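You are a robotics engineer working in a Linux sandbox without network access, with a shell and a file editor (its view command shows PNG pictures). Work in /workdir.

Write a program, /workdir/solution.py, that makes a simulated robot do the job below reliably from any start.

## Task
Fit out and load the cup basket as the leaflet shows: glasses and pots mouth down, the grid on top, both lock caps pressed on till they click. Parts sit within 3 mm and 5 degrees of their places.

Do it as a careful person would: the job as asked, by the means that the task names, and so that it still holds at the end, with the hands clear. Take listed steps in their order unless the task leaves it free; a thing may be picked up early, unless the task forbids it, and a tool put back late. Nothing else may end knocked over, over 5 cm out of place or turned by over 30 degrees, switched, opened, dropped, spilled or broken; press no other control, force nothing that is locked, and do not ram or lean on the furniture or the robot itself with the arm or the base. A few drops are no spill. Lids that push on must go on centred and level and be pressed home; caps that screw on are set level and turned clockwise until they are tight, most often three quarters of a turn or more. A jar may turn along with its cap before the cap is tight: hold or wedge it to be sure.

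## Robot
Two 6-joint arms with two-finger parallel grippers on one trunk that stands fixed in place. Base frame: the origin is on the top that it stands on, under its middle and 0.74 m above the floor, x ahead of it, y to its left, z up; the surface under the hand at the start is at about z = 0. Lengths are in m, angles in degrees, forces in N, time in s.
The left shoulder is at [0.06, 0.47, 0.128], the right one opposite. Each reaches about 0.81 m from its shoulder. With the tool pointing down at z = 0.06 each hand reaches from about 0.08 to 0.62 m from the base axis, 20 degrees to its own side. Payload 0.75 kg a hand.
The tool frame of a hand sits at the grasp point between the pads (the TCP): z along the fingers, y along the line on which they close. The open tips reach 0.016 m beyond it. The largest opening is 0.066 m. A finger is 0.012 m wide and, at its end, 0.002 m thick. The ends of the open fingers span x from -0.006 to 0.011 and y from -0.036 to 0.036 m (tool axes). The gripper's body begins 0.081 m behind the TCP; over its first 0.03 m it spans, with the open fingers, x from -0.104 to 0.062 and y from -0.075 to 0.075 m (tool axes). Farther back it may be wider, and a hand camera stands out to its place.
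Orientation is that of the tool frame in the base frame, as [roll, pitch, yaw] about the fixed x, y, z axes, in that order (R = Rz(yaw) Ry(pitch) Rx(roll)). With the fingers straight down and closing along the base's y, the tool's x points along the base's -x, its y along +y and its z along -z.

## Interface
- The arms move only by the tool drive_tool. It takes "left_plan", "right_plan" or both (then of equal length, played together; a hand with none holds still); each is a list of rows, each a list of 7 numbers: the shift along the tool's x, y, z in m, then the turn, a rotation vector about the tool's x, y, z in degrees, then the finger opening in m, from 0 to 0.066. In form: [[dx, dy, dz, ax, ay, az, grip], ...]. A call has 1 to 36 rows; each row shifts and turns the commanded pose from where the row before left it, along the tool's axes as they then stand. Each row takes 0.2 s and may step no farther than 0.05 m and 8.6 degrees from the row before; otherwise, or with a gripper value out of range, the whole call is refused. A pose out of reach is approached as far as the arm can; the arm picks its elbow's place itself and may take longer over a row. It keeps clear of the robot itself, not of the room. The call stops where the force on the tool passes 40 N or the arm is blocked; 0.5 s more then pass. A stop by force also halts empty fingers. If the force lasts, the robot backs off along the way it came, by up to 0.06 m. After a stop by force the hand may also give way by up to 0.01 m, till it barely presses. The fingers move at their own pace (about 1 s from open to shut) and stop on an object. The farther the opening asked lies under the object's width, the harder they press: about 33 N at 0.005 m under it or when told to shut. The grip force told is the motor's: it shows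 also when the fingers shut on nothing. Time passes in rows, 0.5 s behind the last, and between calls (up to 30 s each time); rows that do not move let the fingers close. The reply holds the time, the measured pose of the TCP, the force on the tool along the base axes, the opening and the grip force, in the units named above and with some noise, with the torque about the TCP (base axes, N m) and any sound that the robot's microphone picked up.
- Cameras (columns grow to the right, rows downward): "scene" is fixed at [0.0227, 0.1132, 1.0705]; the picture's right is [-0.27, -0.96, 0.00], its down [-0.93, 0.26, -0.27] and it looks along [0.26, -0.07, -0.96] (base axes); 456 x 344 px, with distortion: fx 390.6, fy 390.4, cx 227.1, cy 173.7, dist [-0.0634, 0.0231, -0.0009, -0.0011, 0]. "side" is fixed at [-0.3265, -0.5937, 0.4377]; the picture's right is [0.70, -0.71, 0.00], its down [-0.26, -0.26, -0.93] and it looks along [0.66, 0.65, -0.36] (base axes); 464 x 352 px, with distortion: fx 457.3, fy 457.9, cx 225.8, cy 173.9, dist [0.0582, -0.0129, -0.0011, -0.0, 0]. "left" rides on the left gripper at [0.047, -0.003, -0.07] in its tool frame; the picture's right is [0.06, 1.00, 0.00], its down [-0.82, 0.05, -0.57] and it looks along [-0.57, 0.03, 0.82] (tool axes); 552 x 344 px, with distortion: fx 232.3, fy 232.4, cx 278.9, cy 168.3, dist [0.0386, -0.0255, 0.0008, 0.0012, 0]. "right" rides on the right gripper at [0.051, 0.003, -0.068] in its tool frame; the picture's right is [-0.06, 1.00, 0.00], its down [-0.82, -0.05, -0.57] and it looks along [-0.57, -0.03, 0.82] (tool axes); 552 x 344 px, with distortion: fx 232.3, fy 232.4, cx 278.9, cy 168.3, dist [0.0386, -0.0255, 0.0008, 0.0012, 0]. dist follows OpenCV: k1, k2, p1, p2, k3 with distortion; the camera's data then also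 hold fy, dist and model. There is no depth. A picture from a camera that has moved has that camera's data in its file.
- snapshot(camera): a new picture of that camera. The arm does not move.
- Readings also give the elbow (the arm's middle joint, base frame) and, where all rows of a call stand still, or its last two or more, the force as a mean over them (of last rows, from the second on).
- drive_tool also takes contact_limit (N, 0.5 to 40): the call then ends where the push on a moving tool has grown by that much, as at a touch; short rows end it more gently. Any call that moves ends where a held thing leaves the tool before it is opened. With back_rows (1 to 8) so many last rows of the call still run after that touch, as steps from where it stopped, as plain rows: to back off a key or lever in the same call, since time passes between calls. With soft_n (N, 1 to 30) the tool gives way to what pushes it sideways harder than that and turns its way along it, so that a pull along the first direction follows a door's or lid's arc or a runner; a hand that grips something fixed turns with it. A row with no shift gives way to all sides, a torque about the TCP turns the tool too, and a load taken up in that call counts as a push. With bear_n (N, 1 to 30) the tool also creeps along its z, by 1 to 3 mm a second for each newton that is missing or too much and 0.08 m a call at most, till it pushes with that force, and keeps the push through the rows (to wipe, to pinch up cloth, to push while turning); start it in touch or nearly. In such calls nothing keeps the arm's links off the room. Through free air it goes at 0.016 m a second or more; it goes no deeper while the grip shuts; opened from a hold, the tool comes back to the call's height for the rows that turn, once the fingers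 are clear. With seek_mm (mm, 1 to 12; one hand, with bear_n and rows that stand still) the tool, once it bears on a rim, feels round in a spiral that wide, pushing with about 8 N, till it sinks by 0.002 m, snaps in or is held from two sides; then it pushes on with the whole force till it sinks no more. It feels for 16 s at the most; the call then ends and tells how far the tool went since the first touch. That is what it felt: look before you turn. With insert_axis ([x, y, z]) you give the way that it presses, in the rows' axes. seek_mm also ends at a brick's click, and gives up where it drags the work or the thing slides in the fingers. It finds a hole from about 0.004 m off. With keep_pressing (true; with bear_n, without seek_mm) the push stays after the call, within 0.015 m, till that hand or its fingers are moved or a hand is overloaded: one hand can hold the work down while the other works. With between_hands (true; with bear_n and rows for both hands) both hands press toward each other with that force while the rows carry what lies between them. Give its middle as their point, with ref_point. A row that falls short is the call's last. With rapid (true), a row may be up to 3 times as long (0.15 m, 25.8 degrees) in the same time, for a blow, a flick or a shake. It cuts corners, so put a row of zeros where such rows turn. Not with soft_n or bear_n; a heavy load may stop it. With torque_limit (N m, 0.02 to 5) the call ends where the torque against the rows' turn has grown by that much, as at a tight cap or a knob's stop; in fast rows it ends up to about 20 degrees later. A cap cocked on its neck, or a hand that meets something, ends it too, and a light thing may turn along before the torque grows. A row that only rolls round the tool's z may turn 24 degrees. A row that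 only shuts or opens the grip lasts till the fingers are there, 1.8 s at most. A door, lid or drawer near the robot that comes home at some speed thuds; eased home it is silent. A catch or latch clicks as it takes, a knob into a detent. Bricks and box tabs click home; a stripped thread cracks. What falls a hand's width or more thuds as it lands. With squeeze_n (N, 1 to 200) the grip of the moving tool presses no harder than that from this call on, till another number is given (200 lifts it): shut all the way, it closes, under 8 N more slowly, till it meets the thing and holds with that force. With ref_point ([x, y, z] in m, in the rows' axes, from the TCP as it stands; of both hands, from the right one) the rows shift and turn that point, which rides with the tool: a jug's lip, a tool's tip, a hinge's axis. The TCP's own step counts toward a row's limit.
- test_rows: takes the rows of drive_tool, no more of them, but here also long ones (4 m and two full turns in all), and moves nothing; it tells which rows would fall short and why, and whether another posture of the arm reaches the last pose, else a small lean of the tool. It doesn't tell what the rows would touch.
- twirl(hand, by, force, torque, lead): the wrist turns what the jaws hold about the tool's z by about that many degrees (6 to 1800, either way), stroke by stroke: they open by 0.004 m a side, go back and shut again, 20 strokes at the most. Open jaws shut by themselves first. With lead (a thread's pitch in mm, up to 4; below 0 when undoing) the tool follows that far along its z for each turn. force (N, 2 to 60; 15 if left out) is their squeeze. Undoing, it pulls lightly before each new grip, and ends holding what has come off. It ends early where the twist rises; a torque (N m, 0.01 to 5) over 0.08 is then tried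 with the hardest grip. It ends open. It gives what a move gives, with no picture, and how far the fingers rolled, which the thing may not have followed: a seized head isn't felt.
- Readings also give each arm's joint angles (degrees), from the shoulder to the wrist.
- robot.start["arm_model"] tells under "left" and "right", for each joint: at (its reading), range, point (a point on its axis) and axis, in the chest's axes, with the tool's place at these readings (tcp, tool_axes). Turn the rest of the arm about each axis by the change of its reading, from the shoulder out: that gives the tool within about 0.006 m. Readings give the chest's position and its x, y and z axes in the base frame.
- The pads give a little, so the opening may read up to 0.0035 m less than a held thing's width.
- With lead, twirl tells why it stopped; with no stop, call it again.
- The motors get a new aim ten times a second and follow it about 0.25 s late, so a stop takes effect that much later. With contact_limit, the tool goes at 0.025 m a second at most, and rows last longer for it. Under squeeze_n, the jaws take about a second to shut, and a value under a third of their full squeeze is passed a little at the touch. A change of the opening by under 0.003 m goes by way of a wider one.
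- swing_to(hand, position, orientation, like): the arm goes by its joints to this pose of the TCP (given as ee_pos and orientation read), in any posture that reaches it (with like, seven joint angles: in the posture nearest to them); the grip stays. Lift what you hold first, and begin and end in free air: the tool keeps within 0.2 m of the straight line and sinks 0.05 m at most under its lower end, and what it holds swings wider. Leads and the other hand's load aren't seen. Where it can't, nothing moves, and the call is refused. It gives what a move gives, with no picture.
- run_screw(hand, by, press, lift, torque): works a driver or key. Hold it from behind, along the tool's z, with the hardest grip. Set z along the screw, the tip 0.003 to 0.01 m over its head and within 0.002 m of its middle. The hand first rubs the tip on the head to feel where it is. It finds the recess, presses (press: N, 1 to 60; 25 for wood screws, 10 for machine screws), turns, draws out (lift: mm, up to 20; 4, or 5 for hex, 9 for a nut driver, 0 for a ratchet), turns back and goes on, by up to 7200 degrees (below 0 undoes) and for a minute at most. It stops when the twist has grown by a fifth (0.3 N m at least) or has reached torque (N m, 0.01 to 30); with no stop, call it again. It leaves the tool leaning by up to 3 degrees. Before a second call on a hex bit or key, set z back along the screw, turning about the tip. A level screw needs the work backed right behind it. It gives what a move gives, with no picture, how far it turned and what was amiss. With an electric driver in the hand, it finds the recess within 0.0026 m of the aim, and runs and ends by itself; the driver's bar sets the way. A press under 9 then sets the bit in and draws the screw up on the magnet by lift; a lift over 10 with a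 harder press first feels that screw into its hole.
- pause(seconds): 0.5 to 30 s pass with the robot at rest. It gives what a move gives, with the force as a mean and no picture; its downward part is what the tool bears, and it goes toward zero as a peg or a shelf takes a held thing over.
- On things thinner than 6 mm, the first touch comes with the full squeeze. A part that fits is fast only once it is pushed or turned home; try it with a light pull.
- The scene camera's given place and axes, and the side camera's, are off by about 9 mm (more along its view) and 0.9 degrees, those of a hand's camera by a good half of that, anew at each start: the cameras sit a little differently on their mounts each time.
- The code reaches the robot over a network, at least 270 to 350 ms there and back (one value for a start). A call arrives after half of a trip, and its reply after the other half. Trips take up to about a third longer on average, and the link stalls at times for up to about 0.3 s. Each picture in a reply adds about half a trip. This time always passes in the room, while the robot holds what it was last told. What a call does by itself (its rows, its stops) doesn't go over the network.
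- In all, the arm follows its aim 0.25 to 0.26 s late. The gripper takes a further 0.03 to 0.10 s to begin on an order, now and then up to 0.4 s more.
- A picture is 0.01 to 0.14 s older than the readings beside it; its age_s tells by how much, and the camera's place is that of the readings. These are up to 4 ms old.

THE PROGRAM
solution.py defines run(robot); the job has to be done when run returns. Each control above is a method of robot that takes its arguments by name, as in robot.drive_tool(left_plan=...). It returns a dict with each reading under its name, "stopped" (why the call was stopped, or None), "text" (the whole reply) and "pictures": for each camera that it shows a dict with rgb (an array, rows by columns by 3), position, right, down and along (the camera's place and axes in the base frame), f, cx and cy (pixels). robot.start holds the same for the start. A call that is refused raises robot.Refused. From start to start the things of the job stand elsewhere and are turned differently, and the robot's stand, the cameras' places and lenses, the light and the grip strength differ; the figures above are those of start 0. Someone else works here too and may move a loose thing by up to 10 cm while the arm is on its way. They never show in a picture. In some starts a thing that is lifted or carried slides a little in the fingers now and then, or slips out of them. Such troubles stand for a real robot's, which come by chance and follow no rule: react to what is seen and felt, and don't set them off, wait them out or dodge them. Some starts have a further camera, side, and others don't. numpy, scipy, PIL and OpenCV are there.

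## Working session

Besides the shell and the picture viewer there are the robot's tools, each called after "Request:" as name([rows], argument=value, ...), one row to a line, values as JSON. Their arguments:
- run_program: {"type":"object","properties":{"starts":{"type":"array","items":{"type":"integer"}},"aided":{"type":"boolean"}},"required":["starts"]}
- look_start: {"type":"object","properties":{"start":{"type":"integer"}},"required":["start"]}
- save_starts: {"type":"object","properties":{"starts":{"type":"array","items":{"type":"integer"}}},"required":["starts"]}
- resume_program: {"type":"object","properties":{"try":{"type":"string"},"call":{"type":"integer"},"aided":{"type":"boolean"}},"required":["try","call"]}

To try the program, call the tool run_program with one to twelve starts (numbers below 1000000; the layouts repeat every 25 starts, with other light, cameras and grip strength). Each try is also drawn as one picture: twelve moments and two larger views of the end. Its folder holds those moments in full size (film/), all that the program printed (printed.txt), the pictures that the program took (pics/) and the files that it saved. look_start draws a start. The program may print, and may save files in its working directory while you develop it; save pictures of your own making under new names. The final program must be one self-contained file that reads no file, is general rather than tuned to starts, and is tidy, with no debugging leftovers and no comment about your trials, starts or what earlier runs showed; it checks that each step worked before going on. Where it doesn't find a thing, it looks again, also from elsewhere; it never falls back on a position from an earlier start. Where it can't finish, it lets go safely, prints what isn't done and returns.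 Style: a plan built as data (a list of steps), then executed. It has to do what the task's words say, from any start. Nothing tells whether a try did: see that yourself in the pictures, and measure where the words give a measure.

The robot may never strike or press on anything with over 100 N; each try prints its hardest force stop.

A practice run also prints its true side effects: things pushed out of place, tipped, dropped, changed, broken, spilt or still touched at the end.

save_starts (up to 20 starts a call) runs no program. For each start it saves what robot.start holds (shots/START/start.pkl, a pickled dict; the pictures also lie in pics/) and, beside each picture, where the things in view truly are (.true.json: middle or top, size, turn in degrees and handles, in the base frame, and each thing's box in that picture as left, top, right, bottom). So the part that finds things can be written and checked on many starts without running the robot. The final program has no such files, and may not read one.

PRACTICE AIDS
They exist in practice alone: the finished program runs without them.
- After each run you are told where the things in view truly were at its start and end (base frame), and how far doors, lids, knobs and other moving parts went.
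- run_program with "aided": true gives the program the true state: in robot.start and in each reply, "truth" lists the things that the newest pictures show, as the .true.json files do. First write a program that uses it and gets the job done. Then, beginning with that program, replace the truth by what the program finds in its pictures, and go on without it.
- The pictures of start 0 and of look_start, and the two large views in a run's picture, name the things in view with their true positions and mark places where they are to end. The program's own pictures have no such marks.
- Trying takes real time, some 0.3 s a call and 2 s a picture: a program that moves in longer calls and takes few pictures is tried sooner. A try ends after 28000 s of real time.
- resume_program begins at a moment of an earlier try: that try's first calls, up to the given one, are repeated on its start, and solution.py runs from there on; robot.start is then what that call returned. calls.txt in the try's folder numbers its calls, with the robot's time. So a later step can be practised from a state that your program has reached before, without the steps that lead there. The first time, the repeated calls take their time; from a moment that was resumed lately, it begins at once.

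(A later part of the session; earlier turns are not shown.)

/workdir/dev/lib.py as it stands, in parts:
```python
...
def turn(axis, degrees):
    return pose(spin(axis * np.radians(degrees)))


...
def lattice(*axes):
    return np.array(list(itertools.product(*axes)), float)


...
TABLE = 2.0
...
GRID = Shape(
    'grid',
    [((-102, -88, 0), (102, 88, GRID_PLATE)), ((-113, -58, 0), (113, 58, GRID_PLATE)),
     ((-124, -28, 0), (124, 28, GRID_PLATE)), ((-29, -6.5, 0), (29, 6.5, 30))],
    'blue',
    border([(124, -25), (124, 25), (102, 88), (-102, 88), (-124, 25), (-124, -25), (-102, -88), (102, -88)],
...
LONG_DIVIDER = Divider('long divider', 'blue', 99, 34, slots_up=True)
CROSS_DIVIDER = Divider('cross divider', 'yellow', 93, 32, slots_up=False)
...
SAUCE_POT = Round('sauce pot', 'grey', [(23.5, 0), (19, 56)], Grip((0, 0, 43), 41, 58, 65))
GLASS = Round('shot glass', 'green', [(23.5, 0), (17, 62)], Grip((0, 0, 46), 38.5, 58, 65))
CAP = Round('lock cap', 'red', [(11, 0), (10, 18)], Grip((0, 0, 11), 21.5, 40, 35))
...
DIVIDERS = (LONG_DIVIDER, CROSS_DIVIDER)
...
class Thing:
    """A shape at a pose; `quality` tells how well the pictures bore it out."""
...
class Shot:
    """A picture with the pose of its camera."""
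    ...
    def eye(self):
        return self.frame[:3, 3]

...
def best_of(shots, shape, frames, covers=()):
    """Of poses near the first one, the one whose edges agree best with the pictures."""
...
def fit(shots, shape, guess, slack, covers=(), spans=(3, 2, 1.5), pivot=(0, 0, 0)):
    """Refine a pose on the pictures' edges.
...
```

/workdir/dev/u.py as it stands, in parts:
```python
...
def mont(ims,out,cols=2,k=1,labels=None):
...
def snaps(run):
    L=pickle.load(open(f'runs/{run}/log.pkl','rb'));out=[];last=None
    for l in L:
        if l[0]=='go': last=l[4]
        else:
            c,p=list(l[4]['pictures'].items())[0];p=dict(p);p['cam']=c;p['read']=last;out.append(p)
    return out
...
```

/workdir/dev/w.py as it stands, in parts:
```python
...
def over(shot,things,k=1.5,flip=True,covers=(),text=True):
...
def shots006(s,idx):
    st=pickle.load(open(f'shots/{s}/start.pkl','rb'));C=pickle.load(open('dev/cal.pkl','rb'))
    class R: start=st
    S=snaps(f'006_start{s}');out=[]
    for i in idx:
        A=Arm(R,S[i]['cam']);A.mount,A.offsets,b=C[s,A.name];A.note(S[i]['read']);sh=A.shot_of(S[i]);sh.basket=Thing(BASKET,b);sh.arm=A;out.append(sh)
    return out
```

View /workdir/v/a.png

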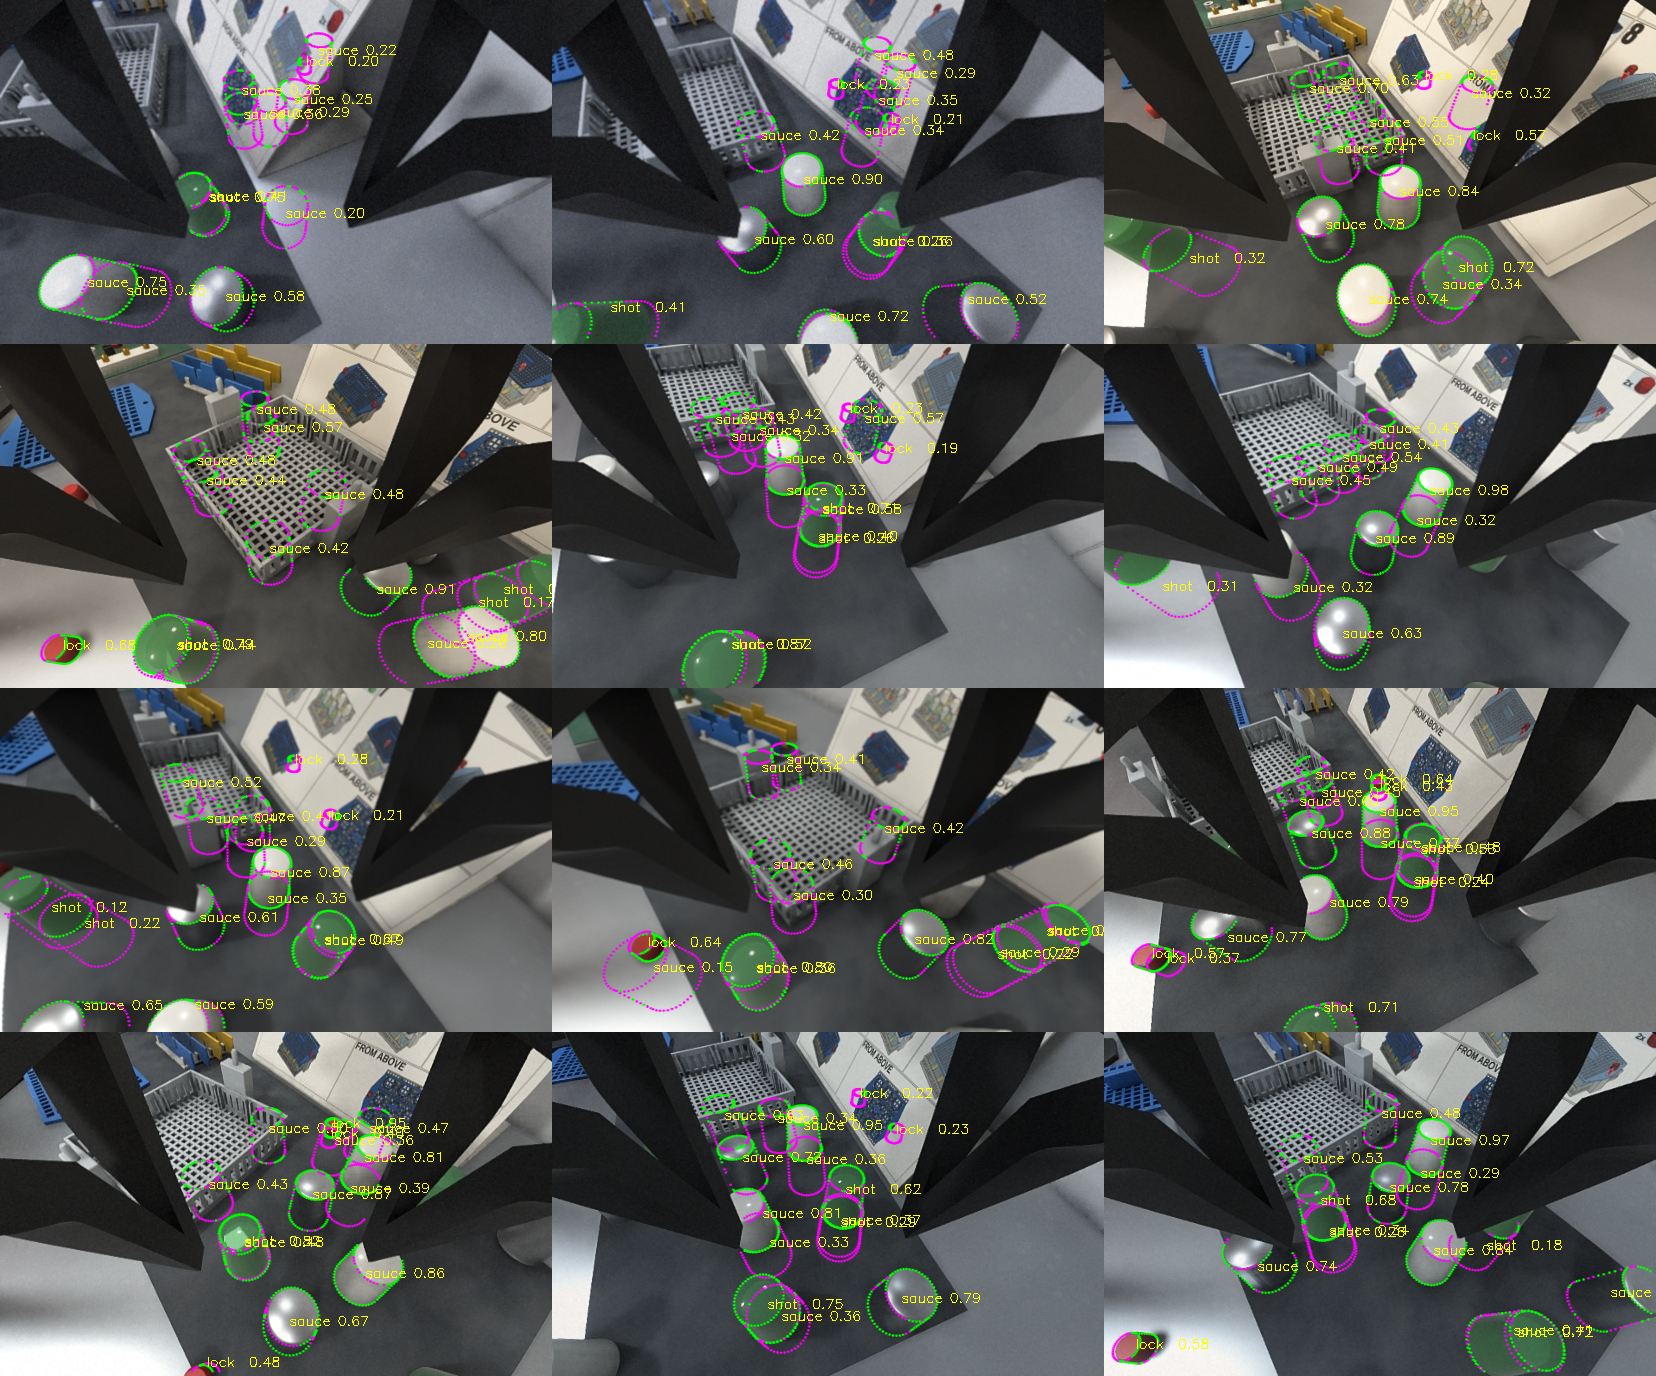

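```bash
cd /workdir && cat > dev/t_det.py <<'E'
from w import *
import sys
ims=[]
for s in (0,1,2,3,4,5,7,9,12,13,14,16):
    sh=Shot(snaps(f'006_start{s}')[0])
    T=[];t=time.time();o=''
    for shape,n in ((SAUCE_POT,8),(GLASS,4),(CAP,3),(GRID,1),(LONG_DIVIDER,3),(CROSS_DIVIDER,3)):
        L=[]
        rnd=isinstance(shape,Round)
        for sc,fr in sweep(sh,shape,shift(330,0,RACK if shape in DIVIDERS else TABLE),460,(0,) if rnd else range(0,180,3),count=n,grain=.6 if rnd else 1):
            L.append(sc)
            if sc>.3: T.append(Thing(shape,fr,sc))
        o+=shape.name[:4]+' '+' '.join('%2d'%(100*x) for x in L)+' | '
    print(s,o,round(time.time()-t,1))
    ims.append(over(sh,T,1.7,False))
mont(ims[:4]+ims[8:10],'v/a.png',2)
E
./py dev/t_det.py
```

```text
0 sauc 88 86 86 85 81 66 54 53 | shot 76 72 71 46 | lock 86 85 73 | grid 75 | long 55 52 50 | cros 57 51 31 |  2.5
1 sauc 86 85 81 80 79 68 56 55 | shot 74 68 67 32 | lock 80 80 55 | grid 80 | long 45 38 37 | cros 40 36 29 |  1.4
2 sauc 86 86 85 82 75 62 58 55 | shot 76 71 70 58 | lock 86 85 68 | grid 85 | long 54 48 45 | cros 51 50 31 |  2.0
3 sauc 86 85 84 82 82 56 51 50 | shot 76 70 68 54 | lock 85 85 69 | grid 84 | long 57 52 41 | cros 48 44 24 |  2.1
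4 sauc 85 84 82 82 79 48 48 48 | shot 73 66 65 53 | lock 84 81 64 | grid 79 | long 55 52 38 | cros 40 39 26 |  2.4
5 sauc 87 86 86 85 64 60 51 51 | shot 76 73 72 51 | lock 86 81 76 | grid 76 | long 60 57 49 | cros 60 58 32 |  2.5
7 sauc 88 88 88 86 85 85 65 57 | shot 76 73 71 44 | lock 84 82 73 | grid 83 | long 52 45 45 | cros 44 44 27 |  2.2
9 sauc 87 81 80 78 76 69 63 51 | shot 73 72 71 45 | lock 82 79 58 | grid 84 | long 47 43 38 | cros 39 38 24 |  1.9
12 sauc 87 86 85 85 67 63 58 52 | shot 73 71 69 47 | lock 83 82 71 | grid 84 | long 47 45 36 | cros 42 38 25 |  2.2
13 sauc 89 85 84 82 82 58 51 50 | shot 76 73 73 40 | lock 85 82 63 | grid 84 | long 63 61 49 | cros 68 67 36 |  1.6
14 sauc 88 86 86 85 84 82 52 49 | shot 79 73 73 51 | lock 86 86 69 | grid 86 | long 49 47 45 | cros 48 46 26 |  1.5
16 sauc 86 84 84 83 76 54 52 50 | shot 72 70 69 54 | lock 86 84 70 | grid 79 | long 47 46 44 | cros 48 45 31 |  2.2
```

View /workdir/v/a.png

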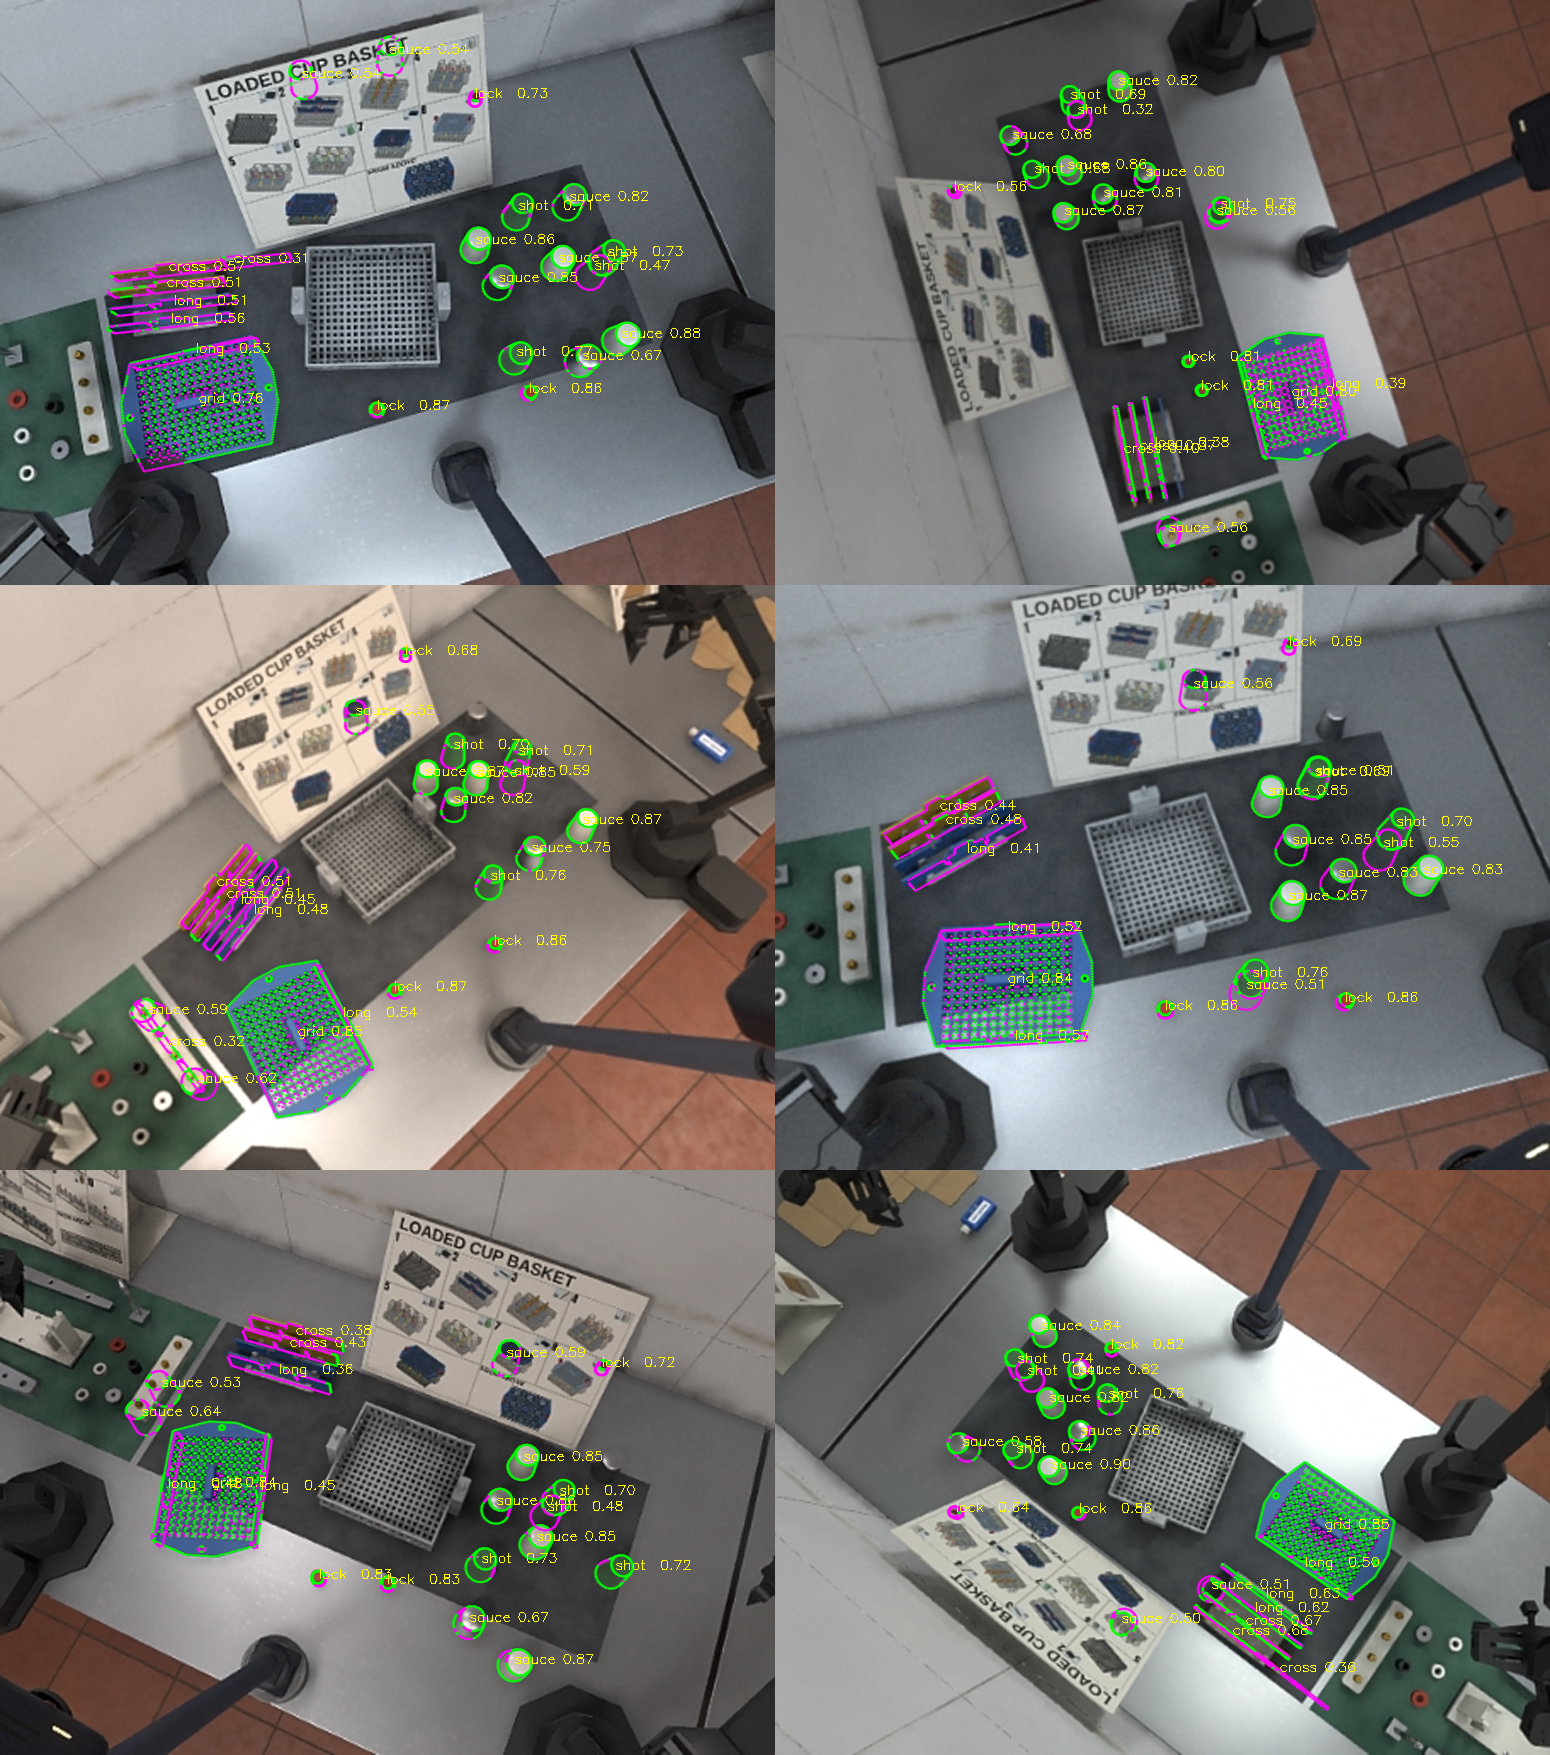

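```bash
cd /workdir && cat > dev/t_det.py <<'E'
from w import *
import sys
ims=[]
for s in (0,1,2,3,4,5,7,9,12,13,14,16):
  o=''
  for i,sh in enumerate(shots006(s,[3,4])):
    d=sh.frame[:3,2]-0.2*sh.frame[:3,1];c=sh.eye-d*sh.eye[2]/d[2]
    T=[];t=time.time()
    for shape,n in ((GRID,1),) if i==0 else ((LONG_DIVIDER,4),(CROSS_DIVIDER,3)):
        L=[]
        for sc,fr in sweep(sh,shape,shift(c[0],c[1],RACK if shape in DIVIDERS else TABLE),200,range(0,180,2),count=n):
            fr=best_of([sh],shape,[fr@shift(x,y)@turn(Z,a) for x,y,a in lattice(np.r_[0:12:1.5,-12:0:1.5],np.r_[0:6,-5:0],(0,-1,1))])
            f=fit([sh],shape,fr,(3,3,1.5,5,5,20));L.append((100*sc,100*f.quality))
            if sc>.3: T.append(f)
        o+=shape.name[:4]+' '+' '.join('%2d/%2d'%x for x in L)+' | '
    if i: ims.append(over(sh,T,1.,True))
  print(s,o,round(time.time()-t,1))
mont(ims,'v/a.png',3)
E
./py dev/t_det.py
```

```text
0 grid 44/88 | long 27/30 27/54 26/21 26/22 | cros 41/26 41/86 35/20 |  2.6
1 grid 24/ 8 | long 82/99 76/70 42/98 41/53 | cros 82/63 80/67 42/53 |  2.4
2 grid 58/86 | long 78/84 71/80 41/39 39/33 | cros 78/78 51/77 41/32 |  2.6
3 grid 52/85 | long 35/14 35/32 34/81 33/28 | cros 40/81 40/45 39/81 |  2.5
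4 grid 55/91 | long 42/74 35/27 33/11 33/85 | cros 46/77 38/58 35/58 |  2.4
5 grid 40/88 | long 42/66 42/82 41/70 41/33 | cros 65/80 52/81 41/28 |  2.4
7 grid 37/93 | long 82/100 77/77 44/54 42/98 | cros 81/74 69/77 42/57 |  2.7
9 grid 61/89 | long 42/90 39/50 38/37 37/27 | cros 66/78 59/88 40/26 |  2.9
12 grid 69/86 | long 61/76 59/80 49/57 48/36 | cros 58/84 46/75 38/34 |  2.6
13 grid 53/87 | long 47/80 46/89 38/27 38/31 | cros 63/86 53/76 40/26 |  3.1
14 grid 64/89 | long 53/78 50/86 43/34 43/58 | cros 54/77 41/77 35/63 |  2.8
16 grid 46/83 | long 55/70 55/82 38/30 36/37 | cros 72/80 67/83 41/64 |  2.3
```

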